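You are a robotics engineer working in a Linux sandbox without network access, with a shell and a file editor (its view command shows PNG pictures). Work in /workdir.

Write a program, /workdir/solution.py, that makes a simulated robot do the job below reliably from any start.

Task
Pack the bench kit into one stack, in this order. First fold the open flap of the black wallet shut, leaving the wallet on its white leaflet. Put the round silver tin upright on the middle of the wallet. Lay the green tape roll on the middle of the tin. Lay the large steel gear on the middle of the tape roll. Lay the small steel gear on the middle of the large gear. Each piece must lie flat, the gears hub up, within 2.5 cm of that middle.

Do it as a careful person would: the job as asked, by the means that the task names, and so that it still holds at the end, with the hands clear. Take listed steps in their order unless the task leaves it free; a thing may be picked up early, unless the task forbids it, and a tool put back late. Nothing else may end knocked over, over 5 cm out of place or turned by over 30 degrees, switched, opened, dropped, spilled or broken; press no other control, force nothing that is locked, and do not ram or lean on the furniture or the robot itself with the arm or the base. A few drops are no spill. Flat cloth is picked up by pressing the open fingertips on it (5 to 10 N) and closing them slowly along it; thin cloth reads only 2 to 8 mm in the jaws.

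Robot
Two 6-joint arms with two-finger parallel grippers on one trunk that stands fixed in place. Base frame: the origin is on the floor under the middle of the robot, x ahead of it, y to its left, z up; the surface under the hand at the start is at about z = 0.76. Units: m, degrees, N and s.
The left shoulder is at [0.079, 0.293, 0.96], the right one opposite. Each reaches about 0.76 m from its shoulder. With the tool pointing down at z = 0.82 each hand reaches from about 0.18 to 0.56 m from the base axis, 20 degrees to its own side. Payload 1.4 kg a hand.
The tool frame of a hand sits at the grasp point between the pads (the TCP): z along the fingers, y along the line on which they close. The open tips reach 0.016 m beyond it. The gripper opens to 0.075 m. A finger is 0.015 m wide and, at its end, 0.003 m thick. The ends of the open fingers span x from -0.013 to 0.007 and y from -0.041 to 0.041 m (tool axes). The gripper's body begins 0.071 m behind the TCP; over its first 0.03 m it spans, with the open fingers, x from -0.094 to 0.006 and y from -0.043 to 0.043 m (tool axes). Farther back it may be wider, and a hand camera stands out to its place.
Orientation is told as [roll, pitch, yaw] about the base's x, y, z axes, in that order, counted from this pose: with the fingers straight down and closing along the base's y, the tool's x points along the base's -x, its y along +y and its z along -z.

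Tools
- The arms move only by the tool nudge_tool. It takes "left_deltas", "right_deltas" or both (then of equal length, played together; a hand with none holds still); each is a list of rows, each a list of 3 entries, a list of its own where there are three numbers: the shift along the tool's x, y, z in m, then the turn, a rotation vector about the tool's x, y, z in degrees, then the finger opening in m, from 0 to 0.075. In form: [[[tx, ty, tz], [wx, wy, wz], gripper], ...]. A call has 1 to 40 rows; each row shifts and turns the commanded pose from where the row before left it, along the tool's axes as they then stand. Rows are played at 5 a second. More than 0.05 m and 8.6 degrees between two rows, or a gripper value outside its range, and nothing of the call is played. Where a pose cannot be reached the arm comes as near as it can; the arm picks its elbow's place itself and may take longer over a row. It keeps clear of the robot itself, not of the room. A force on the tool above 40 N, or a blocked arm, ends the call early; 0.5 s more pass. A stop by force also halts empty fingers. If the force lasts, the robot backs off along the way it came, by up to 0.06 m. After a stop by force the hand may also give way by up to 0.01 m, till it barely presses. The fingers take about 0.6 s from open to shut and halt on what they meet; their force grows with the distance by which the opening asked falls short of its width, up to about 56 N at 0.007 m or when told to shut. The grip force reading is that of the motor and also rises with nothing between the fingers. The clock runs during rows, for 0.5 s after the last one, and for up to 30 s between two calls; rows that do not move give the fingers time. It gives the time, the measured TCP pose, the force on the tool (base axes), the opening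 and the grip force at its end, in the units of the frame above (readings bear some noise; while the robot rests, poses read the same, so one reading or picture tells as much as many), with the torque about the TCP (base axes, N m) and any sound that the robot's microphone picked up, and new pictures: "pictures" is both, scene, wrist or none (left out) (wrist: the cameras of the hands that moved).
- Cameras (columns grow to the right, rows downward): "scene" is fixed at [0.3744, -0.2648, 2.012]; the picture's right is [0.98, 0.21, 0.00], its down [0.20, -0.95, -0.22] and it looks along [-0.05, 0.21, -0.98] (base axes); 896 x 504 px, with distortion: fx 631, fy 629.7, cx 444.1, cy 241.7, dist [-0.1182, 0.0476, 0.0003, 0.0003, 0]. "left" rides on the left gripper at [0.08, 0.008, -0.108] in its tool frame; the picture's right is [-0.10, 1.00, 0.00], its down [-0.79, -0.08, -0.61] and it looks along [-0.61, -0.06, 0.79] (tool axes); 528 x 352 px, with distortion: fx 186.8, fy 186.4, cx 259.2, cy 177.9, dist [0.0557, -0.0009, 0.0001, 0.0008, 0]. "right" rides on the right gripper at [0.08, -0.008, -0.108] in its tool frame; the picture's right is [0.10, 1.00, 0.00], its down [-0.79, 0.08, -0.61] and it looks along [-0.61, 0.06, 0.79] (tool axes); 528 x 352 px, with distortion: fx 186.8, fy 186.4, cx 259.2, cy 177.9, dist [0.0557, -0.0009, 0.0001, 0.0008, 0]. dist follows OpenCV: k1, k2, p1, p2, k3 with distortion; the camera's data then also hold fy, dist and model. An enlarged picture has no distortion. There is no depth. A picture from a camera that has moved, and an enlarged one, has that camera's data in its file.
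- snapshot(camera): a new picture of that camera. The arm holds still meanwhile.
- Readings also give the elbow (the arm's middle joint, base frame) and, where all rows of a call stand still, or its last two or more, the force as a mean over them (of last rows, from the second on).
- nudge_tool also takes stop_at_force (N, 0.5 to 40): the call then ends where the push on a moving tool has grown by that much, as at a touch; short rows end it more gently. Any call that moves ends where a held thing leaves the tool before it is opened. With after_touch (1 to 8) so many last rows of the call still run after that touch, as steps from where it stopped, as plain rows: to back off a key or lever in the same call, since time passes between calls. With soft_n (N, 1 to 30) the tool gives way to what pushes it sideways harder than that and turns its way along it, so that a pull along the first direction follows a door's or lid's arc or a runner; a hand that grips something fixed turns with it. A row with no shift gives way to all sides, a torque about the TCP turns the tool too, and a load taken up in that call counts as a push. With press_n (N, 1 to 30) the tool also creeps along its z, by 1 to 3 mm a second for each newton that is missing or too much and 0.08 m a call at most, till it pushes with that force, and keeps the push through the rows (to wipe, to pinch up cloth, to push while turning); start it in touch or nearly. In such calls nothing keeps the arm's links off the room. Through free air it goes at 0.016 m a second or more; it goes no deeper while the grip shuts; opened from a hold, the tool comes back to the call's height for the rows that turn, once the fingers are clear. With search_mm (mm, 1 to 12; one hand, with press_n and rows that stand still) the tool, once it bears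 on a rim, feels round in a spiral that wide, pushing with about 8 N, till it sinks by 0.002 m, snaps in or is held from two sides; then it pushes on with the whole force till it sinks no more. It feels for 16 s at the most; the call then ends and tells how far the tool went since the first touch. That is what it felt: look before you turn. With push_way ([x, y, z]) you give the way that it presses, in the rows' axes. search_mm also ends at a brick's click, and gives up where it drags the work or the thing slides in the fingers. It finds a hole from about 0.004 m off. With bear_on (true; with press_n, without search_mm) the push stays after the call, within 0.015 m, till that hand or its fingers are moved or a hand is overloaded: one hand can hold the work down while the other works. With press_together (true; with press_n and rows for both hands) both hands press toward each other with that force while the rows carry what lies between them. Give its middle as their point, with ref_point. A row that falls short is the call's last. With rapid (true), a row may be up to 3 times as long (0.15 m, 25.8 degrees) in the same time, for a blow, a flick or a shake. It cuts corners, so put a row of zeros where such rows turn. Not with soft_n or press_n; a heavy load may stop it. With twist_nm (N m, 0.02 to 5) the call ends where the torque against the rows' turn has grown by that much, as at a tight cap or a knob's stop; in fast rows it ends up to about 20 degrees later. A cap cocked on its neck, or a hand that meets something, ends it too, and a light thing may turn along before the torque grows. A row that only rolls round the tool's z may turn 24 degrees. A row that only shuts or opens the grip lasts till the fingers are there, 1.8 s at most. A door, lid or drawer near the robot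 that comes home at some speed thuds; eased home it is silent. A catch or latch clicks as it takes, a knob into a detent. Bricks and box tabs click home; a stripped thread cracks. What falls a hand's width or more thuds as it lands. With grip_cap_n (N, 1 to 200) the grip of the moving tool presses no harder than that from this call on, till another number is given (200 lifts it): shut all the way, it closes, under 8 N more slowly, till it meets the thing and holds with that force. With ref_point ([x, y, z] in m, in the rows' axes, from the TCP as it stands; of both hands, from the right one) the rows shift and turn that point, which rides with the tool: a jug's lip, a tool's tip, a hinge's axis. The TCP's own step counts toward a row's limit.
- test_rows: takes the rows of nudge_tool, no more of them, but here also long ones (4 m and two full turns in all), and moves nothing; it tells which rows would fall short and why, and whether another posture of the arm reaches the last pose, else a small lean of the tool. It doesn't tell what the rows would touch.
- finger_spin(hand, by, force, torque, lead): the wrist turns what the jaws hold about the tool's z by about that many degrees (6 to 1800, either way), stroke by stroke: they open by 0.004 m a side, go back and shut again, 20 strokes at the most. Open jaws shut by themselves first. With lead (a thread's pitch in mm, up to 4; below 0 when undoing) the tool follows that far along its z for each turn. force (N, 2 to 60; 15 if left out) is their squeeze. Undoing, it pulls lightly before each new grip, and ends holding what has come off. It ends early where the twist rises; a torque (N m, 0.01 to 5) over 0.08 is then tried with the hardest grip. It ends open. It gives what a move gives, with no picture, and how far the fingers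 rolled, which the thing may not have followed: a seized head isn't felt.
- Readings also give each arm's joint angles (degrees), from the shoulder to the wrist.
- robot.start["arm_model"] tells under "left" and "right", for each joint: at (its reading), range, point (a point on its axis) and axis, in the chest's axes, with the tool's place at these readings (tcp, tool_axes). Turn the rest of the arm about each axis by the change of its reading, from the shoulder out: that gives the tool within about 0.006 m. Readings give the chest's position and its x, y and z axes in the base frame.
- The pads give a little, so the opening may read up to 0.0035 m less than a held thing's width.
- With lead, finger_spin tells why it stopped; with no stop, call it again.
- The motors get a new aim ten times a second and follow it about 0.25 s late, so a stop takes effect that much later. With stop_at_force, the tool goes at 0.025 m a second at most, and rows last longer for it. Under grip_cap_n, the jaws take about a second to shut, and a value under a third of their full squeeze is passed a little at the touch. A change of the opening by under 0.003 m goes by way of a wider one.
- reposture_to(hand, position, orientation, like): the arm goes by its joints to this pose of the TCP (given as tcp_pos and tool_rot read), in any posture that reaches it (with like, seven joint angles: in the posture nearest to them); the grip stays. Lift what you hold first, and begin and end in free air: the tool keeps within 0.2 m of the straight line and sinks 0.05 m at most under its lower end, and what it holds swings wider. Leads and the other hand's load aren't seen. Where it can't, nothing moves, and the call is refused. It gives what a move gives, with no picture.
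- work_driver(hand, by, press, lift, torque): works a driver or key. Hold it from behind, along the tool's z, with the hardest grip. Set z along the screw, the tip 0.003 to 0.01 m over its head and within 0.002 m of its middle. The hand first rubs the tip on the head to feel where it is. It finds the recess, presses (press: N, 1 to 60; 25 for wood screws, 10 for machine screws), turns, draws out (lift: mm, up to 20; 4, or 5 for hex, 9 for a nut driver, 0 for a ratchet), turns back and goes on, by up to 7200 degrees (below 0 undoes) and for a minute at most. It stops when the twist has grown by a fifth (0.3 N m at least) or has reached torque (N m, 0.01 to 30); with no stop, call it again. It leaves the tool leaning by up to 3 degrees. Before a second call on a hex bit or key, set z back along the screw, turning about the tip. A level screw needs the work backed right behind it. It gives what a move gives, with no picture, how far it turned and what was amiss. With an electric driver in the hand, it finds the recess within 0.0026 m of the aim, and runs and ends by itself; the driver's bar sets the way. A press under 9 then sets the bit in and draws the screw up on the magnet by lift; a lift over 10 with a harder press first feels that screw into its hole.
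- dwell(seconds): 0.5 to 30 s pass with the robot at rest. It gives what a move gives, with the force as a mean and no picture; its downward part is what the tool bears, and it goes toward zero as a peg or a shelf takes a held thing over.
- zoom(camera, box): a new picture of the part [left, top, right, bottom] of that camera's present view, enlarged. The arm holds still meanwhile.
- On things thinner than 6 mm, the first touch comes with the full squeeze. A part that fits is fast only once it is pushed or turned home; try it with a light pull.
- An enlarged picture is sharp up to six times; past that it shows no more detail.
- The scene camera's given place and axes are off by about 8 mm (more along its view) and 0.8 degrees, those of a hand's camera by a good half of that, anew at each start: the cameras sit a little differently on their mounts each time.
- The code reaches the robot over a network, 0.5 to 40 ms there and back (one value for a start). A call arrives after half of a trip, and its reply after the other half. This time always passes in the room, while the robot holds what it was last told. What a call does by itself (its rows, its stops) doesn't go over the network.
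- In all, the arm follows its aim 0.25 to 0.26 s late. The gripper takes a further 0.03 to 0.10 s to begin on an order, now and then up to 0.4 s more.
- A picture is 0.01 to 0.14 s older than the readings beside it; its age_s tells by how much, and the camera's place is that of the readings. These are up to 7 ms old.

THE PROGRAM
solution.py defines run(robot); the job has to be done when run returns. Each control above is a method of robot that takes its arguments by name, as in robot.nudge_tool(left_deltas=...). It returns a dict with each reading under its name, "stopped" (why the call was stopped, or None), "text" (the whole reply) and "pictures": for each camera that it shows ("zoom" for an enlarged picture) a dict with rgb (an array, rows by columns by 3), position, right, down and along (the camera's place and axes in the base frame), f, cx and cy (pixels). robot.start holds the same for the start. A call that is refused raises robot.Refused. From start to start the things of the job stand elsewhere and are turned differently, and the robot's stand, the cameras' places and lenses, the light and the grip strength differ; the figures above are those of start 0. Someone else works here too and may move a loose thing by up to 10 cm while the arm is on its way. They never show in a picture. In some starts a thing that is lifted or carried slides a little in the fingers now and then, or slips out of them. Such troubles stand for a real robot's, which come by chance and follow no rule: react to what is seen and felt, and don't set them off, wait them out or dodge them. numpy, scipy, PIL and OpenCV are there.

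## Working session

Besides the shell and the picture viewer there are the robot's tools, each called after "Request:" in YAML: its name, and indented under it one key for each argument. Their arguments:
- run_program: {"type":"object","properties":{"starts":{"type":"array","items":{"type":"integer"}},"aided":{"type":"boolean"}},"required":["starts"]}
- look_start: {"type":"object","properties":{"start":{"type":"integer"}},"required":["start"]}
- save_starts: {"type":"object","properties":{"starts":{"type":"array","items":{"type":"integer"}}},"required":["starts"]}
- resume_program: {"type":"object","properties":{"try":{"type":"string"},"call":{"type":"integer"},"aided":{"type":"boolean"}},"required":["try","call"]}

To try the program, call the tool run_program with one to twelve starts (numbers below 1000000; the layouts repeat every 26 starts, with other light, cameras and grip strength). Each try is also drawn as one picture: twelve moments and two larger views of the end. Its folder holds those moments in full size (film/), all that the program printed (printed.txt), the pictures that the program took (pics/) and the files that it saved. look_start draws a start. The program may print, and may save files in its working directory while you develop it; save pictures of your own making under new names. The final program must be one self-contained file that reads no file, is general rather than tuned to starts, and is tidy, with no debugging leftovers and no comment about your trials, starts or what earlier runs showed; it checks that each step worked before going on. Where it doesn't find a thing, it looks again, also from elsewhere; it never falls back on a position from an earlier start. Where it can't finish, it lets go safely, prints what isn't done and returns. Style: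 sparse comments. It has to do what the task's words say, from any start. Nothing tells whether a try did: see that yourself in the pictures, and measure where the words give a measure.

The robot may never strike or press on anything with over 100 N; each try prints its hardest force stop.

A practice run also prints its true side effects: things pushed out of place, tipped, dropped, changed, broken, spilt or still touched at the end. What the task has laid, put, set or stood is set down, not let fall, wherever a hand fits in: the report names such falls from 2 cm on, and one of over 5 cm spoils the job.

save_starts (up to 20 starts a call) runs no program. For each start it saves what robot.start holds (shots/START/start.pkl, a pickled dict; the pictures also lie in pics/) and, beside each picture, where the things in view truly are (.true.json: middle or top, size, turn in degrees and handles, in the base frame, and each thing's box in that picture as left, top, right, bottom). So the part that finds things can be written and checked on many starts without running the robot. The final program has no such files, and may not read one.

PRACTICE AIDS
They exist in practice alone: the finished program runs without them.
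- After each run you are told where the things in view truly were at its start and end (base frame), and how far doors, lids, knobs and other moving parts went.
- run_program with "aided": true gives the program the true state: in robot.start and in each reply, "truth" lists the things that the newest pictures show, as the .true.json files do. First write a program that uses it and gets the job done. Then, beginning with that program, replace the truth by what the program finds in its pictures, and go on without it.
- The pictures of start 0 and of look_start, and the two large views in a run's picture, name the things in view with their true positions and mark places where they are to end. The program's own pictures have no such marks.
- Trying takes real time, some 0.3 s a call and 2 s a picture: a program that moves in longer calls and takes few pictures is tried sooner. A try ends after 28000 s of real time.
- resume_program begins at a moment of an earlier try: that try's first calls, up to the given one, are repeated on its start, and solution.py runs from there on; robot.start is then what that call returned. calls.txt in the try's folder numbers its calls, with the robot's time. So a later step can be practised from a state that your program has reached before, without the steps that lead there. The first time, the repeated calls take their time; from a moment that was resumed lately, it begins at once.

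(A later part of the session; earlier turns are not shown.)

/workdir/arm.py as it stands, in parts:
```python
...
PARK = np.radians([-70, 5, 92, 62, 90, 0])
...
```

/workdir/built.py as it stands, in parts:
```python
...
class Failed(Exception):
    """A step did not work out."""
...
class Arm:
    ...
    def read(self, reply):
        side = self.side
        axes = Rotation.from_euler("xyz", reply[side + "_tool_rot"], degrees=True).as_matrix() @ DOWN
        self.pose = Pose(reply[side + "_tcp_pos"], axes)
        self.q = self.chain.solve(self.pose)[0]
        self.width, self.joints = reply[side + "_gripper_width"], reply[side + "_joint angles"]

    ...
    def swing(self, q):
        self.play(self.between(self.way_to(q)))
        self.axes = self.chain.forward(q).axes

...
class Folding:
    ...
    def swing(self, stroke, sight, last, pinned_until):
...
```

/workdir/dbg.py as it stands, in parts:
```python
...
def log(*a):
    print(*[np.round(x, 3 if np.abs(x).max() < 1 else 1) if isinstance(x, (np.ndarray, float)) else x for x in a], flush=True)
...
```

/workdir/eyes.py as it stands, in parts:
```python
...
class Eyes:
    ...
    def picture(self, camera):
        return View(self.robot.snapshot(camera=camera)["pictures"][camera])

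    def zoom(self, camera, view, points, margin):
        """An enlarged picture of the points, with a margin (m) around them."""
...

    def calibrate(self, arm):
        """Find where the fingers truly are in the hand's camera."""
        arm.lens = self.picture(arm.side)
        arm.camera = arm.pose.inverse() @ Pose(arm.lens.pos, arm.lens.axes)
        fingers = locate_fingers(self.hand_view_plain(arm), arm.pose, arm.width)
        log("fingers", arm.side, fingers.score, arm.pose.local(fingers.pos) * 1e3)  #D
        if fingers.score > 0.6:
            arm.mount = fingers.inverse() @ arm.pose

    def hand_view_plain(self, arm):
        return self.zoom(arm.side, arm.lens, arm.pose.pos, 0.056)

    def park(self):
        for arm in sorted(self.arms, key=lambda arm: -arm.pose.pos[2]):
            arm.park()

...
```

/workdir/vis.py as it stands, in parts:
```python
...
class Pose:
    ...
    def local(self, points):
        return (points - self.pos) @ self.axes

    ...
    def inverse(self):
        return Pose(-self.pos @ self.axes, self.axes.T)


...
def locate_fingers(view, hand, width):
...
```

```bash
cd /workdir && python3 - <<'EOF'
s=open('eyes.py').read()
a=s.index("    def calibrate(self, arm):"); b=s.index("    def park(self):")
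s=s[:a]+'''    def calibrate(self, arm):
        """Find where the fingers truly are in the hand's camera, against another background if need be."""
        for swivel in (0.4, 0.8, 0):
            arm.lens = self.picture(arm.side)
            arm.camera = arm.pose.inverse() @ Pose(arm.lens.pos, arm.lens.axes)
            fingers = locate_fingers(self.zoom(arm.side, arm.lens, arm.pose.pos, 0.06), arm.pose, arm.width)
            log("fingers", arm.side, fingers.score, arm.pose.local(fingers.pos) * 1e3)  #D
            if fingers.score > 0.8:
                arm.mount = fingers.inverse() @ arm.pose
                arm.park()
                return
            arm.swing(PARK + [swivel, 0, 0, 0, 0, 0])
        raise Failed(f"the {arm.side} hand's camera does not show its fingers clearly")

'''+s[b:]
open('eyes.py','w').write(s)
EOF
sed -n 1,75p runs/036_start124/log.txt | cut -c1-190; cat fold.py
```

```text
fingers left 0.991 [ 3.9 -3.7 -0.3]
fingers right 0.992 [-1.5  0.1 -0.6]
scene wallet 0.891 [0.652 0.022 0.771] yaw -22.8 angle 153.6
         move [ 1.8  1.2 -6.6] [-0.6 -0.4  2.1]  lag [-0.01  0.5  -0.34  0.51] lead [-0.2   0.91  0.34 -0.2 ] room 16
         move [ 0.5  0.5 -1.5] [-0.8 -0.6  2.6]  lag [ 0.36  0.36 -0.05  0.09] lead [ 0.2   0.93 -0.34  0.2 ] room 16
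         move [ 0.2 -0.1 -2.1] [-0.8 -0.5  3.4]  lag [0.3  0.21 0.2  0.06] lead [ 0.2   1.01 -0.34  0.2 ] room 6
wallet left 0.99 off [ 14.7 -12.2  10.8] angle 149.9 skew [-1.1  1.6  2. ]
drift left [ 12.2 -11.8   0. ]
{'side': 'right', 'turned': 10, 'tilt': 62, 'spin': -45, 'across': 0.031, 'slant': np.float64(0.91), 'gap': 31, 'room': 3, 'low': 25, 'risk': 53.0} (15, 40, 45, 0, 62) 75.0
         move [-1.7  0.1 -2.7] [-0.3 -0.6  4.3]  lag [ 0.25  0.8  -0.69  0.58] lead [ 0.2   0.88  0.34 -0.2 ] room 56
         move [1.6 1.4 1.7] [-0.8 -1.1  3.7]  lag [ 0.06  0.53 -0.22  0.3 ] lead [-0.2   0.91 -0.34  0.2 ] room 56
         move [-1.  -1.8 -0.8] [-0.4 -0.5  4. ]  lag [0.15 0.48 0.2  0.06] lead [ 0.2   0.92  0.34 -0.2 ] room 56
         move [-0.7  1.3  1.5] [-0.2 -0.9  3.5]  lag [ 0.02  0.86 -0.03  0.05] lead [-0.2   0.93  0.34 -0.2 ] room 56
         move [-0.7 -1.   1. ] [ 0.  -0.6  3.1]  lag [ 0.12  0.55  0.67 -0.58] lead [ 0.2   0.93  0.34 -0.2 ] room 64
         nudge [-0.7  1.3 -1.6] [ 0.3 -1.   3.7]  lag [-0.08  0.77  0.03  0.1 ] lead [-0.2   0.94  1.01 -1.17] room 64
         nudge [-1.6  0.5 -1.7] [ 0.8 -1.2  4.3]  lag [ 0.28  0.62  0.19 -0.46] lead [ 0.2   1.04  0.48 -0.64] room 64
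         nudge [ 4.7 -1.3  3.1] [ 0.8 -1.2  4.3] c lag [ 0.1   0.35  0.07 -0.55] lead [-0.06  0.94 -0.34 -1.35] room 64
      stall 19.4(-1.6) 6.3(-1.7) 3.1(3.1) 1.4(2.3) 1.1(3.7) [ 4.8 -1.2]
pinned [ 4.7 -1.9  0.7] [-0.3 -0.2  3.4]
viewpoint 3.86 [-183.  -39.   87.] [16. 16.  0.]
         move [-1.  -1.5 -3.7] [0.4 0.5 1.3]  lag [ 0.33  0.74 -0.83 -0.14] lead [ 0.2   0.8  -0.34 -0.2 ] room 58
         move [ 1.  -0.2 -1.3] [-0.   0.6  1.7]  lag [ 0.3   0.39 -0.1   0.01] lead [ 0.2   0.83 -0.34  0.2 ] room 58
         move [0.5 0.4 1.5] [-0.2  0.4  1.2]  lag [ 0.25  0.4   1.18 -1.09] lead [ 0.2   0.83  0.34 -0.2 ] room 68
wallet right 0.881 off [  3.   2. -24.] angle 151.1 skew [ 3.2 -0.2 -1.2]
         move [-1.4 -1.2 -0.7] [0.3 0.8 1.5]  lag [-0.05  1.51 -0.75  0.3 ] lead [-0.2   1.14  0.34 -0.2 ] room 7
         nudge [-2.5  1.3 -5.3] [0.3 0.8 1.5] c lag [ 0.1   1.02 -0.57 -0.43] lead [ 0.2   1.39 -0.34 -0.2 ] room 7
      lower -5.3(-5.3) [-2.5  1.3]
         move [-0.4 -1.  -2.6] [0.3 0.8 1.5] c lag [ 0.39  0.65  0.07 -0.21] lead [ 0.2   1.15 -0.34  0.2 ] room 3
         move [1.1 0.5 9.5] [0.3 0.8 1.5] c lag [ 0.29  1.75 -0.34  0.47] lead [ 0.2   1.16 -0.34  0.2 ] room -1
         move [-16.   -5.  -36.7] [0.3 0.8 1.5] c lag [ 0.28 -0.99 -2.07  0.27] lead [ 0.2   1.16 -0.34  0.2 ] room -4
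FAILED something is in the way of the right hand
         move [ 1.3 -2.   4. ] [ 0.8 -1.2  4.3] c lag [ 0.14 -1.05  0.55  0.18] lead [ 0.2  -0.87  0.34  0.2 ] room 63
         move [ 5.5  1.2 16.9] [0.3 0.8 1.5] c lag [-0.08  0.21 -0.5   2.26] lead [-0.2  -1.04  0.34 -0.2 ] room 41
scene wallet 0.934 [0.661 0.018 0.772] yaw -21.4 angle 154.1
         move [ 0.1  0.  -1.1] [-0.  -0.   0.4]  lag [ 0.23  1.4  -1.42  0.97] lead [ 0.2   0.98 -0.34  0.2 ] room 6
         move [-0.2  0.9 -2.7] [ 0.  -0.3  1.3]  lag [ 0.25  1.29 -1.53  0.89] lead [ 0.2   0.99 -0.34  0.2 ] room 6
         move [-2.8 -0.7 -2.5] [ 1.  -0.1  2.2]  lag [ 0.02  1.3  -0.85  0.2 ] lead [ 0.2   1.01  0.34 -0.2 ] room 14
wallet left 0.982 off [ 0.6 -1.3 10.5] angle 149.0 skew [-0.1  2.4  1.8]
drift left [  8.3 -10.5   0. ]
{'side': 'right', 'turned': 10, 'tilt': 69, 'spin': -45, 'across': 0.031, 'slant': np.float64(0.92), 'gap': 34, 'room': 13, 'low': 20, 'risk': 59.6} (-30, 40, 90, 0, 37) 60.0
         move [ 0.2 -0.9 -5.8] [1.  0.2 4.2]  lag [-0.32  0.64 -0.59  0.44] lead [-0.2   0.95  0.34 -0.2 ] room 32
         move [ 1.7 -0.7 -0.7] [0.3 0.5 4.4]  lag [-0.25  0.31 -0.16  0.2 ] lead [-0.2   0.98 -0.34  0.04] room 32
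         move [-0.4  0.7 -0. ] [0.5 0.2 4.4]  lag [-0.15  0.75 -0.09  0.11] lead [-0.14  0.99  0.34 -0.2 ] room 32
         move [-0.5 -0.2  2.1] [0.7 0.3 3.7]  lag [ 0.12  0.97 -0.42  0.07] lead [ 0.2   1.   -0.01 -0.2 ] room 32
         move [-1.1  0.9  1.4] [1.1 0.  3.2]  lag [-0.24  1.13 -0.26 -0.06] lead [-0.2   1.    0.34 -0.2 ] room 39
         nudge [-0.2 -1.7 -0.9] [1.2 0.6 3.5]  lag [ 0.01  0.88 -0.06  0.07] lead [ 0.2   1.15  0.47 -0.82] room 39
         nudge [-0.1  1.1  0.8] [1.2 0.3 3.2]  lag [-0.24  1.12 -0.25  0.  ] lead [-0.2   1.    0.58 -0.72] room 40
         nudge [-0.3 -1.5 -0.7] [1.2 0.3 3.2] c lag [ 0.02  0.9  -0.04  0.02] lead [ 0.2   1.2   0.39 -0.75] room 40
         nudge [ 2.  -0.5  5.3] [1.2 0.3 3.2] c lag [-0.2   1.32  0.1   0.09] lead [-0.2   1.    0.58 -0.71] room 40
      stall 20.5(-0.9) 8.8(0.8) -0.7(-0.7) -0.4(5.3) -1.2(3.2) -2.1(3.1) [ 2.  -2.4]
pinned [ 2.6 -2.1 -1.9] [-4.   0.1  3.7]
viewpoint 3.68 [-180.  -32.   59.] [16. 17. -0.]
         move [ 0.6 -0.2 -2.5] [-0.2  0.1  0.9]  lag [ 0.33  0.36  0.49 -0.29] lead [ 0.2   0.77  0.34 -0.2 ] room 76
         move [-0.6 -0.6 -1.1] [-0.   0.3  1.3]  lag [ 0.26  0.68  0.19 -0.2 ] lead [ 0.2   0.79  0.34 -0.2 ] room 76
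         move [-0.8 -0.2 -1.8] [0.3 0.3 1.9]  lag [ 0.15  0.57 -0.39 -0.42] lead [ 0.2   0.81 -0.34 -0.2 ] room 76
         move [ 0.5 -1.   0.5] [0.1 0.7 1.7]  lag [-0.09  0.47  0.98 -1.23] lead [-0.2   0.81  0.34 -0.2 ] room 72
wallet right 0.884 off [  6.7  -1.9 -22.7] angle 145.9 skew [ 2.7 -0.2  0.7]
         move [-0.2 -1.  -1.6] [0.2 1.  2.3]  lag [-0.12  0.91  0.46 -0.73] lead [-0.2   1.11  0.34 -0.2 ] room 21
         nudge [1.1 1.7 0.3] [0.2 1.  2.3] c lag [ 0.16  0.52  0.41 -1.28] lead [ 0.2   1.11 -0.34 -1.13] room 20
      lower 0.3(0.3) [1.1 1.7]
         move [-1.  -0.5 -2.1] [0.2 1.  2.3] c lag [ 0.33  0.86 -0.37 -0.15] lead [ 0.2   1.12 -0.34  0.2 ] room 17
         move [-0.6 -0.1 -1. ] [0.2 1.  2.3] c lag [ 0.32  0.81 -0.   -0.39] lead [ 0.2   1.13 -0.34  0.2 ] room 13
         move [-0.3 -0.5 -0.7] [0.2 1.  2.3] c lag [ 0.32  1.05 -0.63  0.3 ] lead [ 0.2   1.14 -0.34  0.2 ] room 10
         move [-0.8  0.1 -2.5] [0.2 1.  2.3] c lag [ 0.24  0.94 -0.66  0.29] lead [ 0.2   1.15 -0.34  0.2 ] room 8
under [-0.8  0.1 -2.5] [-8.4 -2.8  1.5]
         move [ 1.1 -0.4  2. ] [0.2 1.  2.3] c lag [ 0.36 -1.49  1.05 -0.67] lead [ 0.2  -1.15  0.34 -0.2 ] room 9
         move [ 2.8 -1.1  3.5] [0.2 1.  2.3] c lag [ 0.45 -1.74  1.81 -1.02] lead [ 0.2  -1.14  0.34 -0.2 ] room 12
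         move [ 2.2 -3.7  0.9] [0.2 1.  2.3] c lag [ 0.57 -1.4   0.9  -0.83] lead [ 0.2  -1.13  0.34 -0.2 ] room 15
         move [ 2.4 -5.  -1.1] [0.2 1.  2.3] c lag [ 0.6  -1.48  0.91 -1.1 ] lead [ 0.2  -1.12  0.34 -0.2 ] room 19
         move [ 2.2 -5.4 -1.9] [0.2 1.  2.3] c lag [ 0.66 -1.44  0.74 -1.05] lead [ 0.2  -1.1   0.34 -0.2 ] room 23
         move [ 3.7 -6.7 -0.7] [0.2 1.  2.3] c lag [ 0.68 -1.3   0.63 -0.84] lead [ 0.2  -1.09  0.34 -0.2 ] room 27
         move [ 4.7 -6.8  0.2] [0.2 1.  2.3] c lag [ 0.84 -1.59  1.44 -1.43] lead [ 0.2  -1.08  0.34 -0.2 ] room 32
         move [ 4.  -6.7  1.4] [0.2 1.  2.3] c lag [ 0.76 -1.17  0.91 -1.23] lead [ 0.2  -1.06  0.34 -0.2 ] room 38
         move [ 4.7 -6.   1.5] [0.2 1.  2.3] c lag [ 0.71 -1.28  1.11 -1.18] lead [ 0.2  -1.04  0.34 -0.2 ] room 44
         move [ 3.4 -6.3  0.5] [0.2 1.  2.3] c lag [ 0.74 -1.02  0.31 -0.53] lead [ 0.2  -1.02  0.34 -0.2 ] room 50
from arm import *
from wal import *
from scipy.spatial import cKDTree


class Ground:
    """Where the scene picture shows anything but bare bench; what is bulky or well off the work may be tall."""

    def __init__(self, view, wallet, spot):
        self.plan = Plan(view, np.array([0.45, 0.0, TABLE + 0.015]), 0.75, 0.003)
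        sharp = np.log(self.plan.rgb.astype(np.float32) + 8)
        colour = blur(sharp, 1.0)
        slope, soft = (np.hypot(*(cv2.Sobel(image.mean(2), -1, a, 1 - a, scale=0.125) for a in (0, 1)))
                       for image in (sharp, colour))
        x, y = np.meshgrid(*(self.plan.origin[:, None] + self.plan.step * np.arange(len(slope))))
        colour -= np.median(colour[(np.hypot(x - 0.45, y) < 0.24) & (slope < 0.02) & self.plan.valid], 0)
        self.busy = ((slope > 0.07) | (colour.mean(2) < -0.7) | (np.ptp(colour, axis=2) > 0.25)).astype(np.uint8)
        faint = self.busy | (soft > 0.028) | (blur(colour[..., 2] - colour[..., 0], 1.5) > 0.085)
        bulky = cv2.morphologyEx(faint, cv2.MORPH_OPEN, cv2.getStructuringElement(cv2.MORPH_ELLIPSE, (23, 23)))
        bulky[(x < 0.28) | (np.hypot(x, y) < 0.38)] = 0
        self.tall = self.without(self.busy.copy(), spot, 0.21, 0.035) + 1.5 * self.without(bulky, wallet, 0.23, 0.035)

    def without(self, cells, centre, radius, fade):
        """Wipe a disc from the cells and give the nearness to those that are left."""
        cell = (centre[:2] - self.plan.origin) / self.plan.step
        cv2.circle(cells, (int(cell[0]), int(cell[1])), int(radius / self.plan.step), 0, -1)
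        return np.exp(-(cv2.distanceTransform(1 - cells, cv2.DIST_L2, 3) * self.plan.step / fade) ** 2)

    def clear(self, centre, radius):
        self.near = self.without(self.busy, centre, radius, 0.015)

    def risk(self, points):
        """Grows with the cluttered area that the points are over, the more the lower they are."""
        points = points[np.argsort(points[:, 2])]
        points = points[np.unique(np.floor(points[:, :2] / 0.015) @ [1, 1000], return_index=True)[1]]
        cells, height = (points[:, :2] - self.plan.origin) / self.plan.step, points[:, 2] - TABLE
        low = np.interp(height, [0.01, 0.025, 0.04, 0.06, 0.075, 0.2], [4, 1.5, 0.6, 0.45, 0.05, 0])
        high = np.interp(height, [0.2, 0.24], [0.5, 0])
        return float(sample(self.near, cells) @ low + sample(self.tall, cells) @ high)


def flap_gap(points):
    """Distance of points, given in the flap's frame, from the flap."""
    half = np.array([LENGTH / 2, HALF_WIDTH, THICK / 2])
    return np.linalg.norm(np.maximum(np.abs(points - half * [1, 0, 1]) - half, 0), axis=-1).min()


class Stroke:
    """One way to bring the lower of two open fingers behind the flap; poses are in the hinge's frame."""
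    fingers = {side: finger_points(side, OPEN) for side in (-1, 1)}

    def __init__(self, arm, axes, across, radius):
        self.arm, self.axes, self.across, self.radius = arm, axes, across, radius
        lower = -1 if axes[2, 1] > 0 else 1
        self.tip = np.array([0.001, lower * OPEN / 2, 0.016])
        self.finger = self.fingers[lower]
        self.rest = np.vstack([self.fingers[-lower][::5], BODY])

    def at(self, angle, inward=0.0):
        """The hand's pose when the finger just touches the flap at that angle; its score is the tip's gap."""
        flap, spot = flap_frame(angle), np.array([self.radius - inward, self.across, 0])
        local = (self.finger - self.tip) @ self.axes.T @ flap.axes + spot
        gap = -local[(local[:, 0] < LENGTH) & (np.abs(local[:, 1]) < HALF_WIDTH), 2].min()
        return Pose(flap.apply(spot + (THICK + gap) * UP) - self.axes @ self.tip, self.axes, gap)

    def entry(self, angle):
        """The poses just outside the flap's outline and under the flap."""
        flap, under = flap_frame(angle), self.at(angle + 4)
        way = flap.axes @ unit(self.axes[:, 2] @ flap.axes * [1, 1, 0])
        for back in np.arange(0.02, 0.12, 0.005):
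            outside = Pose(under.pos - back * way, self.axes)
            finger = outside.apply(self.finger)
            if min(flap_gap(flap.local(finger + rise * UP)) for rise in np.arange(0, 0.05, 0.01)) > 0.008:
                break
        return outside, under


def strokes(arms, hinge, angle, ground):
    """Ways to fold the flap, the safest first."""
    found = []
    angles = np.linspace(angle, 10, 6)
    spins = (-112, -90, -70, -57, -45, 45, 57, 70, 90, 112)
    spots = ((-0.031, 0.092), (-0.031, 0.075), (-0.022, 0.086), (0, 0.086), (0.022, 0.086), (0.031, 0.075), (0.031, 0.092))
    for arm, turned, tilt, spin in product(arms, range(-80, 81, 10), (46, 54, 62, 69, 75), spins):
        axes = hinge.axes.T @ tool_axes(arm.heading(hinge.pos) + turned, tilt, spin)
        for across, radius in spots:
            stroke = Stroke(arm, axes, across, radius)
            first = stroke.at(angle)
            if first.score > 0.022 or arm.chain.margin(hinge @ first) < 2:
                continue
            poses = [stroke.at(a) for a in angles]
            hold = min(HALF_WIDTH - abs(across), LENGTH - radius)
            slant = max(pose.score for pose in poses[:4]) / hold
            gap = min(flap_gap(flap_frame(a).local(pose.apply(stroke.rest))) for a, pose in zip(angles, poses))
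            if slant > 2.2 or gap < 0.008:
                continue
            entry = [hinge @ pose for pose in stroke.entry(angle)]
            room = arm.chain.margin(*entry, *(hinge @ pose for pose in poses))
            cloud = np.vstack([pose.apply(HULL) for pose in entry] + [arm.chain.forearm(pose) for pose in entry])
            low = min(cloud[:, 2].min(), (hinge @ poses[-1]).apply(HULL)[:, 2].min()) - TABLE
            if room > 2 and low > 0.007:
                stroke.info = dict(side=arm.side, turned=turned, tilt=tilt, spin=spin, across=across, slant=round(slant, 2), gap=round(gap * 1e3), room=round(room), low=round(low * 1e3), risk=round(ground.risk(cloud), 1))  #D
                stroke.cost = (20 * slant ** 2 + ground.risk(cloud) + max(0, 12 - room) + 500 * max(0, 0.02 - gap)
                               + 700 * max(0, 0.03 - low) + 1000 * (0.022 - hold))
                found.append(stroke)
    return sorted(found, key=lambda stroke: stroke.cost)


class Pinch:
    """One way to take the flap's edge between the fingers and turn it; poses are in the hinge's frame."""

    def __init__(self, arm, slant, side, until):
        way = np.array([np.cos(slant), np.sin(slant), 0])
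        axes = np.c_[np.cross(way, side * UP), side * UP, -way]
        self.arm, self.until = arm, until
        self.grip = Pose([0.078, 0, THICK / 2] + way * [0.02, 0.032, 0], axes)

    def at(self, angle):
        return flap_frame(angle) @ self.grip

    def entry(self, angle):
        """The poses just clear of the flap and astride it."""
        astride = self.at(angle)
        return moved(astride, -0.05 * astride.axes[:, 2]), astride


def plan_pinch(arm, hinge, angle, ground):
    """The safest pinch for a flap at that angle, or None."""
    plans = []
    for slant, side, until in product(np.radians(range(-75, 76, 15)), (-1, 1), (30, 40, 50)):
        pinch = Pinch(arm, slant, side, until)
        poses = [hinge @ pose for a in np.linspace(angle + 4, until, 4) for pose in pinch.entry(a)]
        cloud = np.vstack([pose.apply(HULL) for pose in poses])
        room, low = arm.chain.margin(*poses), cloud[:, 2].min() - TABLE
        if room > 4 and low > 0.025:
            pinch.info = dict(side=arm.side, slant=round(np.degrees(slant)), flip=side, until=until, room=round(room), low=round(low * 1e3), risk=round(ground.risk(cloud), 1))  #D
            plans.append((ground.risk(cloud) + max(0, 15 - room) + 400 * max(0, 0.045 - low) + 0.4 * until, pinch))
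    return min(plans, key=lambda plan: plan[0], default=(0, None))[1]


def holds(arm, hinge, ground):
    """Poses, in the hinge's frame, in which shut fingers press the wallet's base down."""
    found, points = [], hand_points(0)
    outward = np.cross(UP, hinge.pos - arm.chain.points[0]) * arm.outward
    way_out = (UP + unit(outward)) @ hinge.axes
    for turned, tilt, spin in product(range(-75, 76, 15), (15, 28, 40, 52), (-90, -45, 0, 45, 90)):
        axes = hinge.axes.T @ tool_axes(arm.heading(hinge.pos) + turned, tilt, spin)
        for across in (-0.018, 0, 0.018):
            pose = Pose([-0.084, across, 0] - 0.016 * axes[:, 2], axes)
            placed = hinge @ pose
            room = arm.chain.margin(placed, Pose(placed.pos + 0.04 * UP, placed.axes))
            if room > 4 and (placed.apply(BODY)[:, 2] > TABLE + 0.03).all():
                pose.cloud = pose.apply(points)
                pose.leaving = np.vstack([pose.cloud[::3] + 0.025 * UP + t * way_out for t in (0, 0.04, 0.08, 0.12)])
                pose.score = (ground.risk(hinge.apply(pose.cloud)) + max(0, 12 - room) + 0.15 * max(0, 36 - room)
                              + 0.05 * tilt + 100 * abs(across))
                pose.info = (turned, tilt, spin, across, round(room))  #D
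                found.append(pose)
    return sorted(found, key=lambda pose: pose.score)


def plan_fold(arms, hinge, angle, ground):
    """A stroke, a hold for the other hand (or None) and the angle down to which that can stay."""
    plans = []
    angles = np.r_[angle, np.arange(120, 59, -15)]
    options = strokes(arms, hinge, angle, ground)
    for arm, other in (arms, arms[::-1]):
        mine = [stroke for stroke in options if stroke.arm is arm][:25]
        plans += [(stroke.cost + 60, stroke, None, angle) for stroke in mine[:1]]
        presses = holds(other, hinge, ground) if mine else []
        for hold in presses:
            hold.free = np.array([flap_gap(flap_frame(a).local(hold.cloud)) for a in angles]) > 0.015
        for stroke in mine:
            trees = [cKDTree(stroke.at(a).apply(HULL)) for a in angles]
            for hold in presses:
                least = stroke.cost + hold.score
                if least >= min(plan[0] for plan in plans):
                    break
                until = None
                for a, tree, free in zip(angles, trees, hold.free):
                    if not free or tree.query(hold.cloud, distance_upper_bound=0.03)[0].min() < 0.03:
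                        break
                    if min(tree.query(hold.leaving)[0].min(), flap_gap(flap_frame(a).local(hold.leaving)) + 0.015) > 0.03:
                        until = a
                if until is not None and until <= 105:
                    plans.append((least + 0.4 * (until - 60), stroke, hold, until))
    if not plans:
        raise Failed("no hand can get behind the wallet's flap")
    return min(plans, key=lambda plan: plan[0])[1:]


def viewpoint(arm, pose, hinge, angle, hold, ground):
    """A pose near the given one, in much the same posture, from which the hand's camera sees the wallet well."""
    shape, points = Wallet(angle), HULL[::3]
    rims = [hinge.apply(slab.apply(shape.rim[::6, :3])) for slab in shape.slabs]
    holder = hold and cKDTree(hinge.apply(hold.cloud))
    sideways, pitch = unit(pose.axes[:, 0] * [1, 1, 0]), unit(np.cross(UP, pose.axes[:, 2]))
    spin = np.sign(arm.chain.solve(pose)[0][5]) * pose.axes[:, 2]
    choices = []
    for dip, roll in product((0, 0.2, 0.4), (0, 0.35, 0.7)):
        axes = turn(dip * pitch) @ turn(roll * spin) @ pose.axes
        lowest = (points @ axes[2]).min() + pose.pos[2]
        for up, back, aside in product((0, 0.03, 0.06), (0.02, 0.06, 0.1, 0.14), (-0.04, 0, 0.04, 0.08)):
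            pos = pose.pos + max(TABLE + 0.095 + up - lowest, 0.03) * UP + aside * sideways + back * np.cross(UP, pitch)
            place, shown = Pose(pos, axes), []
            camera = place @ arm.camera
            for rim in rims:
                x, y, z = camera.local(rim).T
                shown.append(((np.abs(x) < 1.1 * z) & (y > -0.74 * z) & (y < 0)).mean())
            sight = unit(rims[1].mean(0) - camera.pos)
            facing = abs(sight @ hinge.axes @ shape.slabs[1].axes[:, 2])
            worth = (2 * sum(shown) + min(facing, 0.4) + min(-sight[2], 0.4) - 2.5 * np.linalg.norm(pos - pose.pos)
                     - 0.8 * dip - 0.3 * roll - 0.02 * ground.risk(place.apply(BODY)))
            choices.append((worth, place))
    for _, place in sorted(choices, key=lambda choice: -choice[0]):
        if arm.chain.margin(place) > 3 and not (hold and holder.query(place.apply(points))[0].min() < 0.04):
            print("viewpoint", round(_, 2), np.round((place.pos - pose.pos) * 1e3), np.round(np.degrees(turn_of(pose.axes.T @ place.axes))))  #D
            return place
    raise Failed("there is no place from which to look at the flap")
```

```bash
cd /workdir && grep -H "^{'side'" runs/03[2-9]_*/log.txt | sed 's/runs\///; s/\/log.txt//; s/np.float64//' | cut -c1-200; sed -n 1,400p runs/036_start122/log.txt | grep -n -B14 -A3 "FAILED" | cut -c1-170 | head -90
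```

```text
032_start0:{'side': 'left', 'turned': -20, 'tilt': 69, 'spin': 57, 'across': -0.022, 'slant': (0.16), 'gap': 48, 'room': 44, 'low': 30, 'risk': 16.6} (15, 28, -45, 0, 31) 60.0
032_start2:{'side': 'right', 'turned': 0, 'tilt': 69, 'spin': -70, 'across': 0.022, 'slant': (0.39), 'gap': 43, 'room': 32, 'low': 28, 'risk': 24.8} (0, 28, 45, 0.018, 55) 60.0
032_start3:{'side': 'right', 'turned': 20, 'tilt': 69, 'spin': 90, 'across': 0.022, 'slant': (0.44), 'gap': 41, 'room': 14, 'low': 30, 'risk': 28.9} (-15, 40, 45, 0, 18) 60.0
032_start8:{'side': 'right', 'turned': 30, 'tilt': 62, 'spin': -57, 'across': 0.022, 'slant': (0.19), 'gap': 50, 'room': 36, 'low': 32, 'risk': 11.4} (0, 28, 90, 0, 38) 60.0
033_start11:{'side': 'left', 'turned': -50, 'tilt': 46, 'spin': 57, 'across': -0.022, 'slant': (0.43), 'gap': 48, 'room': 33, 'low': 26, 'risk': 22.3} (0, 28, -90, -0.018, 38) 60.0
033_start16:{'side': 'right', 'turned': 40, 'tilt': 54, 'spin': -57, 'across': 0.022, 'slant': (0.38), 'gap': 48, 'room': 24, 'low': 25, 'risk': 40.4} (0, 40, -90, 0, 28) 60.0
033_start22:{'side': 'right', 'turned': 50, 'tilt': 46, 'spin': -70, 'across': 0, 'slant': (0.29), 'gap': 50, 'room': 44, 'low': 30, 'risk': 18.3} (-15, 40, -90, 0, 12) 60.0
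033_start3:{'side': 'right', 'turned': 20, 'tilt': 69, 'spin': 90, 'across': 0.022, 'slant': (0.44), 'gap': 41, 'room': 14, 'low': 30, 'risk': 28.2} (-15, 40, 45, 0, 17) 60.0
033_start4:{'side': 'left', 'turned': -40, 'tilt': 54, 'spin': 90, 'across': 0.022, 'slant': (0.44), 'gap': 37, 'room': 33, 'low': 27, 'risk': 25.7} (45, 15, -90, 0, 39) 60.0
033_start5:{'side': 'right', 'turned': 30, 'tilt': 62, 'spin': -57, 'across': 0.031, 'slant': (0.64), 'gap': 40, 'room': 11, 'low': 28, 'risk': 39.5} (-45, 40, -45, -0.018, 23) 60.0
034_start1:{'side': 'right', 'turned': -10, 'tilt': 62, 'spin': -70, 'across': 0.022, 'slant': (0.4), 'gap': 43, 'room': 39, 'low': 27, 'risk': 30.4} (0, 40, 45, 0, 11) 60.0
034_start10:{'side': 'right', 'turned': 10, 'tilt': 46, 'spin': 70, 'across': 0, 'slant': (0.29), 'gap': 50, 'room': 32, 'low': 30, 'risk': 12.2} (-15, 40, 45, 0, 20) 90.0
034_start11:{'side': 'left', 'turned': 10, 'tilt': 54, 'spin': 57, 'across': -0.031, 'slant': (0.74), 'gap': 37, 'room': 47, 'low': 29, 'risk': 19.2} (15, 40, -45, -0.018, 47) 60.0
034_start12:{'side': 'right', 'turned': 0, 'tilt': 75, 'spin': -57, 'across': 0.022, 'slant': (0.5), 'gap': 40, 'room': 17, 'low': 24, 'risk': 21.2} (-15, 28, -90, 0.018, 13) 60.0
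034_start13:{'side': 'left', 'turned': -20, 'tilt': 69, 'spin': 70, 'across': -0.022, 'slant': (0.15), 'gap': 47, 'room': 43, 'low': 33, 'risk': 7.5} (15, 28, -45, 0, 29) 60.0
034_start13:{'side': 'left', 'turned': -20, 'tilt': 69, 'spin': 70, 'across': -0.022, 'slant': (0.15), 'gap': 47, 'room': 43, 'low': 33, 'risk': 6.3} (15, 28, -45, 0, 28) 60.0
034_start13:{'side': 'left', 'turned': -20, 'tilt': 69, 'spin': 70, 'across': -0.022, 'slant': (0.15), 'gap': 48, 'room': 43, 'low': 33, 'risk': 6.3} (15, 28, -45, 0, 27) 60.0
034_start13:{'side': 'left', 'turned': 30, 'tilt': 54, 'spin': 70, 'across': -0.022, 'slant': (0.2), 'gap': 44, 'room': 15, 'low': 36, 'risk': 1.2} (0, 28, -45, 0, 35) 75.0
034_start9:{'side': 'right', 'turned': 30, 'tilt': 46, 'spin': -45, 'across': 0, 'slant': (0.19), 'gap': 40, 'room': 15, 'low': 35, 'risk': 3.1} (0, 40, -90, -0.018, 29) 60.0
035_start1:{'side': 'right', 'turned': 20, 'tilt': 62, 'spin': 90, 'across': 0.022, 'slant': (0.41), 'gap': 39, 'room': 11, 'low': 30, 'risk': 33.9} (0, 40, 45, -0.018, 22) 60.0
035_start10:{'side': 'right', 'turned': 10, 'tilt': 46, 'spin': 70, 'across': 0, 'slant': (0.29), 'gap': 50, 'room': 32, 'low': 31, 'risk': 11.6} (0, 40, 45, -0.018, 41) 90.0
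035_start13:{'side': 'left', 'turned': -20, 'tilt': 69, 'spin': 90, 'across': -0.022, 'slant': (0.16), 'gap': 41, 'room': 36, 'low': 34, 'risk': 6.7} (15, 28, -45, 0.018, 39) 60.0
035_start14:{'side': 'left', 'turned': -10, 'tilt': 69, 'spin': 70, 'across': -0.022, 'slant': (0.41), 'gap': 43, 'room': 45, 'low': 28, 'risk': 35.7} (30, 28, -90, 0, 59) 60.0
035_start15:{'side': 'left', 'turned': 0, 'tilt': 69, 'spin': 70, 'across': -0.022, 'slant': (0.26), 'gap': 46, 'room': 39, 'low': 29, 'risk': 42.2} (-15, 40, -45, -0.018, 35) 60.0
035_start18:{'side': 'right', 'turned': -20, 'tilt': 62, 'spin': -70, 'across': 0.022, 'slant': (0.42), 'gap': 42, 'room': 31, 'low': 26, 'risk': 16.6} (0, 40, 45, 0.018, 39) 60.0
035_start19:{'side': 'left', 'turned': -30, 'tilt': 69, 'spin': 57, 'across': -0.031, 'slant': (0.87), 'gap': 40, 'room': 9, 'low': 21, 'risk': 62.5} (15, 40, -90, 0, 44) 60.0
035_start21:{'side': 'left', 'turned': 0, 'tilt': 69, 'spin': 57, 'across': -0.031, 'slant': (0.97), 'gap': 35, 'room': 23, 'low': 29, 'risk': 42.0} (15, 40, -45, -0.018, 63) 60.0
036_start107:{'side': 'right', 'turned': 20, 'tilt': 69, 'spin': 90, 'across': 0.022, 'slant': (0.45), 'gap': 41, 'room': 14, 'low': 30, 'risk': 36.9} (-15, 40, 45, 0, 18) 60.0
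036_start108:{'side': 'left', 'turned': -40, 'tilt': 62, 'spin': 90, 'across': 0.022, 'slant': (0.39), 'gap': 40, 'room': 34, 'low': 31, 'risk': 29.8} (45, 15, -90, 0, 39) 60.0
036_start110:{'side': 'left', 'turned': -60, 'tilt': 46, 'spin': 70, 'across': -0.031, 'slant': (0.66), 'gap': 41, 'room': 18, 'low': 26, 'risk': 34.8} None 153.4
036_start112:{'side': 'right', 'turned': 10, 'tilt': 62, 'spin': -90, 'across': 0.022, 'slant': (0.38), 'gap': 42, 'room': 28, 'low': 33, 'risk': 11.1} (15, 28, 45, 0, 46) 60.0
036_start114:{'side': 'right', 'turned': 30, 'tilt': 54, 'spin': 57, 'across': 0, 'slant': (0.27), 'gap': 39, 'room': 28, 'low': 31, 'risk': 10.3} (0, 40, 45, -0.018, 43) 90.0
036_start122:{'side': 'right', 'turned': -20, 'tilt': 62, 'spin': -70, 'across': 0.022, 'slant': (0.42), 'gap': 42, 'room': 31, 'low': 26, 'risk': 18.4} (0, 40, 45, 0, 51) 60.0
036_start122:{'side': 'right', 'turned': 30, 'tilt': 46, 'spin': -57, 'across': -0.022, 'slant': (0.1), 'gap': 49, 'room': 16, 'low': 35, 'risk': 4.3} (0, 40, -90, -0.018, 27) 60.0
036_start124:{'side': 'right', 'turned': 10, 'tilt': 62, 'spin': -45, 'across': 0.031, 'slant': (0.91), 'gap': 31, 'room': 3, 'low': 25, 'risk': 53.0} (15, 40, 45, 0, 62) 75.0
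036_start124:{'side': 'right', 'turned': 10, 'tilt': 69, 'spin': -45, 'across': 0.031, 'slant': (0.92), 'gap': 34, 'room': 13, 'low': 20, 'risk': 59.6} (-30, 40, 90, 0, 37) 60.0
036_start127:{'side': 'left', 'turned': -30, 'tilt': 62, 'spin': 57, 'across': -0.031, 'slant': (0.61), 'gap': 41, 'room': 23, 'low': 28, 'risk': 38.8} (15, 40, -90, 0, 45) 60.0
036_start128:{'side': 'left', 'turned': -10, 'tilt': 46, 'spin': 90, 'across': 0.022, 'slant': (0.22), 'gap': 51, 'room': 12, 'low': 34, 'risk': 10.2} (15, 40, -45, 0, 26) 75.0
036_start129:{'side': 'right', 'turned': -10, 'tilt': 69, 'spin': -70, 'across': -0.022, 'slant': (0.19), 'gap': 27, 'room': 32, 'low': 29, 'risk': 27.4} (-15, 40, 45, 0, 31) 60.0
95-         move [-0.1 -1.4 -2.4] [ 0.6 -0.3  2.4] c lag [ 0.22  0.49 -0.08 -0.17] lead [ 0.2   1.04 -0.34  0.2 ] room 15
96-         move [ 0.3 -3.8 -1. ] [ 0.6 -0.3  2.4] c lag [ 0.44 -1.42 -0.06 -0.43] lead [ 0.2  -1.05 -0.34  0.2 ] room 13
97-         move [ 0.8 -3.5  1.8] [ 0.6 -0.3  2.4] c lag [ 0.4  -0.74 -0.89 -0.14] lead [ 0.2  -1.05 -0.34 -0.2 ] room 12
98-         move [-0.4 -4.4 -2.6] [ 0.6 -0.3  2.4] c lag [ 0.42  1.14 -1.24  0.26] lead [ 0.2   1.05 -0.34  0.2 ] room 10
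99-         move [-0.  -3.8 -3. ] [ 0.6 -0.3  2.4] c lag [ 0.41  0.84 -0.76  0.08] lead [ 0.2   1.06 -0.34  0.2 ] room 8
100-         move [ 1.1 -2.3 -3.6] [ 0.6 -0.3  2.4] c lag [ 0.27  0.78 -0.87  0.21] lead [ 0.2   1.06 -0.34 -0.2 ] room 7
101-         move [ 0.3 -2.1 -7.4] [ 0.6 -0.3  2.4] c lag [ 0.19  0.65 -1.29  0.8 ] lead [ 0.2   1.07 -0.34  0.2 ] room 5
102-         move [ 0.7 -1.7 -7.5] [ 0.6 -0.3  2.4] c lag [ 0.28  0.3  -0.75  0.66] lead [ 0.2   1.07 -0.34  0.2 ] room 4
103-         move [ -2.   -4.3 -14.3] [ 0.6 -0.3  2.4] c lag [ 0.34 -1.32  1.61 -2.09] lead [ 0.2   1.08 -0.34 -0.2 ] room 3
104-         move [-2.3 -3.5 -2.3] [ 0.6 -0.3  2.4] c lag [ 0.3  -3.72  5.3  -4.21] lead [ 0.2  -1.08  0.34 -0.2 ] room 2
105-         move [1.8 0.3 2.3] [ 0.4 -0.7  2.2] c lag [-0.   -0.94 -0.33  0.46] lead [-0.2  -0.87 -0.34  0.2 ] room 30
106-         move [-1.6 -0.7  7.2] [ 0.6 -0.3  2.4] c lag [ 0.13 -0.49  0.37 -1.11] lead [ 0.2  -1.09  0.34 -0.2 ] room 1
107-         move [-1.8 -1.7 -4.2] [ 0.6 -0.3  2.4] c lag [ 0.23  0.89 -0.37 -0.34] lead [ 0.2   1.09  0.34 -0.2 ] room 1
108-         move [ 7.8  2.8 30.2] [ 0.6 -0.3  2.4] c lag [ 0.18  1.51 -0.04  1.2 ] lead [ 0.2  -1.1   0.34 -0.2 ] room 1
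109:FAILED something is in the way of the right hand
110-         move [-3.  -1.9 -2.2] [ 0.6 -0.3  2.4] c lag [-0.18 -0.55 -1.13  0.32] lead [-0.2  -0.97  0.34  0.2 ] room 20
111-scene wallet 0.973 [ 0.592 -0.05   0.771] yaw -85.6 angle 48.6
112-         move [ 0.8 -0.2 -6.5] [-0.3  0.1  2.1]  lag [-0.2  -0.62  1.87 -1.18] lead [-0.2   0.93  0.34 -0.2 ] room 6
--
186-         move [-1.2  0.3 -1.2] [ 0.8  0.1 -0.2]  lag [-0.28  0.52  0.18 -0.39] lead [-0.13  0.36  0.34 -0.2 ] room 37
187-         move [0.4 0.8 0.2] [ 0.6 -0.2 -0.2]  lag [-0.37  0.35 -0.17 -0.49] lead [-0.2   0.39 -0.34 -0.2 ] room 37
188-         move [ 0.5 -1.8  0.3] [ 0.5  0.4 -0.4]  lag [ 0.13  0.56  0.36 -0.38] lead [-0.2   0.39  0.34 -0.2 ] room 29
189-see green tape roll 0.956 off [-5.1  0.3 -5.4] lean [-2.7  2.3]
190-         move [-2.7  0.3 -1.5] [1.4 0.3 0.2]  lag [-0.5   0.51 -0.06 -0.42] lead [-0.2   0.43  0.34 -0.2 ] room 28
191-         nudge [-0.9 -0.6 -0.8] [1.7 0.6 0.4]  lag [-0.42  0.51 -0.66  0.11] lead [-0.46  0.43 -0.34  0.2 ] room 28
192-   poor 0.187
193-see green tape roll 0.755 off [-3.5  3.9 14.6] lean [14.3 18.9]
194-         nudge [-1.7 -1.5 -1. ] [2.3 1.1 0.8]  lag [-0.28  0.44 -0.71 -0.45] lead [-0.4   0.44 -0.34 -0.2 ] room 28
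195-         nudge [2.1 1.  0.6] [2.3 1.1 0.8] c lag [ 0.21  0.58  0.04 -0.4 ] lead [ 0.2   0.44  0.34 -0.82] room 28
196-      lower 0.6(0.6) [2.1 1. ]
197-at grip [2.1 1.  0.6] [0.1 0.3 2.5]
198-gripped 0.0
199-         move [ 1.3  1.4 -0.2] [2.3 1.1 0.8] c lag [ 0.1  -0.48 -0.49  0.23] lead [ 0.2  -0.41 -0.34  0.2 ] room 34
200:FAILED the green tape roll is not properly in the fingers
201-         move [ 0.9  0.4 -0.6] [2.3 1.1 0.8] c lag [ 0.23 -0.13 -0.82  0.42] lead [ 0.2  -0.39 -0.34  0.2 ] room 31
202-scene wallet 0.99 [ 0.592 -0.047  0.771] yaw -86.1 angle 0.0
203-stacked? green tape roll 0.485 [-14.5  -5.2  27.7]
--
243-         move [-0.4 -0.  -2.2] [-0.  -0.   1.6]  lag [ 0.19  0.53  0.47 -0.35] lead [ 0.2   0.91  0.34 -0.2 ] room 51
244-         move [-0.8  0.5 -2.8] [ 0.2 -0.2  2.6]  lag [0.   0.61 0.03 0.03] lead [-0.    0.93  0.34 -0.2 ] room 51
245-         move [-0.3  0.   2.5] [ 0.3 -0.2  1.7]  lag [-0.08  0.68  0.97 -1.1 ] lead [ 0.07  0.93  0.34 -0.2 ] room 62
246-see large gear 0.759 off [-8.  -9.2 12. ] lean [-4.1  0.3]
247-         move [-0.8  1.4  0.4] [ 0.6 -0.7  1.6]  lag [-0.12  1.05 -0.01 -0.26] lead [-0.2   0.94  0.34 -0.2 ] room 63
248-see large gear 0.75 off [0.  1.  1.1] lean [-4.2  0.2]
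249-         nudge [ 0.1 -0.  -0.8] [ 0.6 -0.7  1.9]  lag [-0.21  0.82  0.31 -0.56] lead [-0.2   1.02  0.44 -0.68] room 64
250-         nudge [ 1.1 -0.9  1. ] [ 0.6 -0.7  1.9] c lag [-0.12  0.84  0.59 -0.56] lead [-0.16  0.95  0.74 -1.02] room 64
251-      lower 7.2(-0.8) 1.0(1.0) [ 1.1 -0.9]
252-at grip [ 1.1 -0.9  1. ] [ 0.3 -1.2  1.1]
253-gripped 50.4
254-         TEXT stopped in row 4 (left hand): the held thing left the tool; the commanded pose is now the measured one
255-STOP 456.9 0.0124
256-         move [ 1.5 -1.   1.3] [0. 0. 0.] c lag [-0.16 -0.91  0.5   0.48] lead [-0.2  -0.87  0.34  0.2 ] room 71
257:FAILED the left arm did not get through (stopped in row 4 (left hand): the held thing left the tool; the commanded pose is now the measured one)
258-         move [-0.  -1.1  0.5] [0. 0. 0.] c lag [-0.32 -0.51 -0.24  1.1 ] lead [-0.2  -0.79  0.34  0.2 ] room 61
259-scene wallet 0.989 [ 0.589 -0.046  0.771] yaw -86.3 angle 0.0
260-stacked? large gear 0.261 [-21.9 -25.3  46.7]
```

```bash
cd /workdir && ls runs/036_start122/d*.jpg | tr '\n' ' ' | sed 's/runs\/036_start122\///g'; grep -nE "^(see|wallet|scene|stacked|   poor|PLAN|FAILED)" runs/036_start122/log.txt | cut -c1-120 | sed -n 1,50p
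```

```text
d01_scene.jpg d02_hand.jpg d03_hand.jpg d04_hand.jpg d05_peekoutside.jpg d06_peekunder.jpg d07_peekleave.jpg d08_scene.jpg d09_hand.jpg d10_hand.jpg d11_hand.jpg d12_peekoutside.jpg d13_peekunder.jpg d14_peekleave.jpg d15_scene.jpg d16_hand.jpg d17_scene.jpg d18_hand.jpg d19_scene.jpg d20_piece.jpg d21_piece.jpg d22_piece.jpg d23_hand.jpg d24_piece.jpg d25_hand.jpg d26_piece.jpg d27_hand.jpg d28_scene.jpg d29_stack.jpg d30_piece.jpg d31_piece.jpg d32_scene.jpg d33_stack.jpg d34_stack.jpg d35_piece.jpg d36_piece.jpg d37_piece.jpg d38_piece.jpg d39_piece.jpg d40_piece.jpg d41_piece.jpg d42_piece.jpg d43_scene.jpg d44_stack.jpg d45_piece.jpg d46_piece.jpg d47_scene.jpg d48_stack.jpg d49_stack.jpg d50_piece.jpg d51_piece.jpg d52_piece.jpg d53_piece.jpg d54_piece.jpg d55_piece.jpg d56_piece.jpg d57_piece.jpg d58_scene.jpg d59_stack.jpg d60_piece.jpg d61_piece.jpg d62_piece.jpg d63_piece.jpg d64_piece.jpg d65_piece.jpg d66_piece.jpg d67_piece.jpg d68_scene.jpg d69_stack.jpg 3:scene wallet 0.999 [ 0.587 -0.053  0.771] yaw -88.7 angle 155.7
6:wallet right 0.974 off [-18.2 -13.2 -12.1] angle 151.4 skew [-1.3 -4.8  2.6]
12:wallet left 0.893 off [-14.  -10.8  12.9] angle 151.7 skew [ 1.2 -2.1 -0.3]
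31:wallet right 0.713 off [-36.9   1.2  14.7] angle 130.0 skew [ 3.8 -8.   3. ]
58:scene wallet 1.0 [ 0.592 -0.055  0.771] yaw -86.4 angle 128.2
61:wallet right 0.901 off [-15.1   0.4 -11.4] angle 128.6 skew [ 3.5 -5.   3.2]
67:wallet left 0.925 off [-3.5 -2.  12.4] angle 129.9 skew [ 3.9 -1.8 -0.8]
84:wallet right 0.796 off [-16.3  -7.4 -11.6] angle 130.3 skew [ 2.9 -6.9  2.8]
109:FAILED something is in the way of the right hand
111:scene wallet 0.973 [ 0.592 -0.05   0.771] yaw -85.6 angle 48.6
114:wallet right 0.956 off [-12.8 -14.6  -8.4] angle 48.8 skew [ 3.9 -3.2  3.4]
132:scene wallet 0.985 [ 0.592 -0.048  0.771] yaw -86.1 angle 1.2
135:wallet right 1.0 off [-14.  -13.8  -6.4] angle 1.4 skew [ 1.7 -3.9  2.4]
138:scene wallet 0.989 [ 0.591 -0.048  0.771] yaw -86.3 angle 0.0
140:PLAN silver tin right 0.0 39 39
145:see silver tin 0.854 off [ -3.8  -0.8 -14.3] lean [-2.1  2.2]
147:see silver tin 0.768 off [2.2 1.7 1.8] lean [-1.9  2.1]
159:   poor 0.714
160:see silver tin 0.714 off [-1. -0.  2.] lean [-0.771  0.876]
161:wallet right 0.993 off [-12.7  -4.2  -9. ] angle 0.0 skew [ 0.1 -3.3  2.7]
165:see silver tin 0.789 off [ 1.1  0.1 -0.3] lean [-1.1  4.6]
166:wallet right 0.946 off [0.1 3.2 1.9] angle 0.0 skew [-0.1 -3.3  2.1]
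170:see silver tin 0.782 off [-0.017  0.4   -0.509] lean [-2.9  7.7]
171:wallet right 0.859 off [2.9 1.2 1. ] angle 0.0 skew [ 0.1 -3.3  2.3]
175:scene wallet 0.99 [ 0.592 -0.047  0.771] yaw -86.1 angle 0.0
176:stacked? silver tin 0.888 [-6.2 -6.9  0. ]
183:PLAN green tape roll right -45.0 36 36
189:see green tape roll 0.956 off [-5.1  0.3 -5.4] lean [-2.7  2.3]
192:   poor 0.187
193:see green tape roll 0.755 off [-3.5  3.9 14.6] lean [14.3 18.9]
200:FAILED the green tape roll is not properly in the fingers
202:scene wallet 0.99 [ 0.592 -0.047  0.771] yaw -86.1 angle 0.0
203:stacked? green tape roll 0.485 [-14.5  -5.2  27.7]
204:stacked? silver tin 0.885 [-6.2 -6.9  0. ]
206:PLAN green tape roll right 0.0 36 36
212:see green tape roll 0.979 off [ -9.    5.2 -12.9] lean [-1.1  3.9]
214:see green tape roll 0.948 off [-1.3  1.3  1.5] lean [-1.5  3.9]
222:see green tape roll 0.859 off [0.944 0.611 0.898] lean [-0.714  0.515]
223:see silver tin 0.829 off [ -2.8   6.3 -12.5] lean [-1.8  2.5]
227:see green tape roll 0.823 off [-0.314 -0.234 -0.029] lean [-2.1  3. ]
228:see silver tin 0.763 off [-0.3  0.6  3.3] lean [-2.   1.5]
231:   poor 0.776
232:see green tape roll 0.776 off [-0.307  0.497  0.08 ] lean [-2.4  3.3]
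233:see silver tin 0.793 off [-0.799  0.366 -0.128] lean [-0.6  1.1]
237:scene wallet 0.989 [ 0.589 -0.046  0.771] yaw -86.3 angle 0.0
238:stacked? green tape roll 0.971 [-3.9 -6.6 27.7]
241:PLAN large gear left 0.0 39 39
246:see large gear 0.759 off [-8.  -9.2 12. ] lean [-4.1  0.3]
248:see large gear 0.75 off [0.  1.  1.1] lean [-4.2  0.2]
257:FAILED the left arm did not get through (stopped in row 4 (left hand): the held thing left the tool; the commanded p
```

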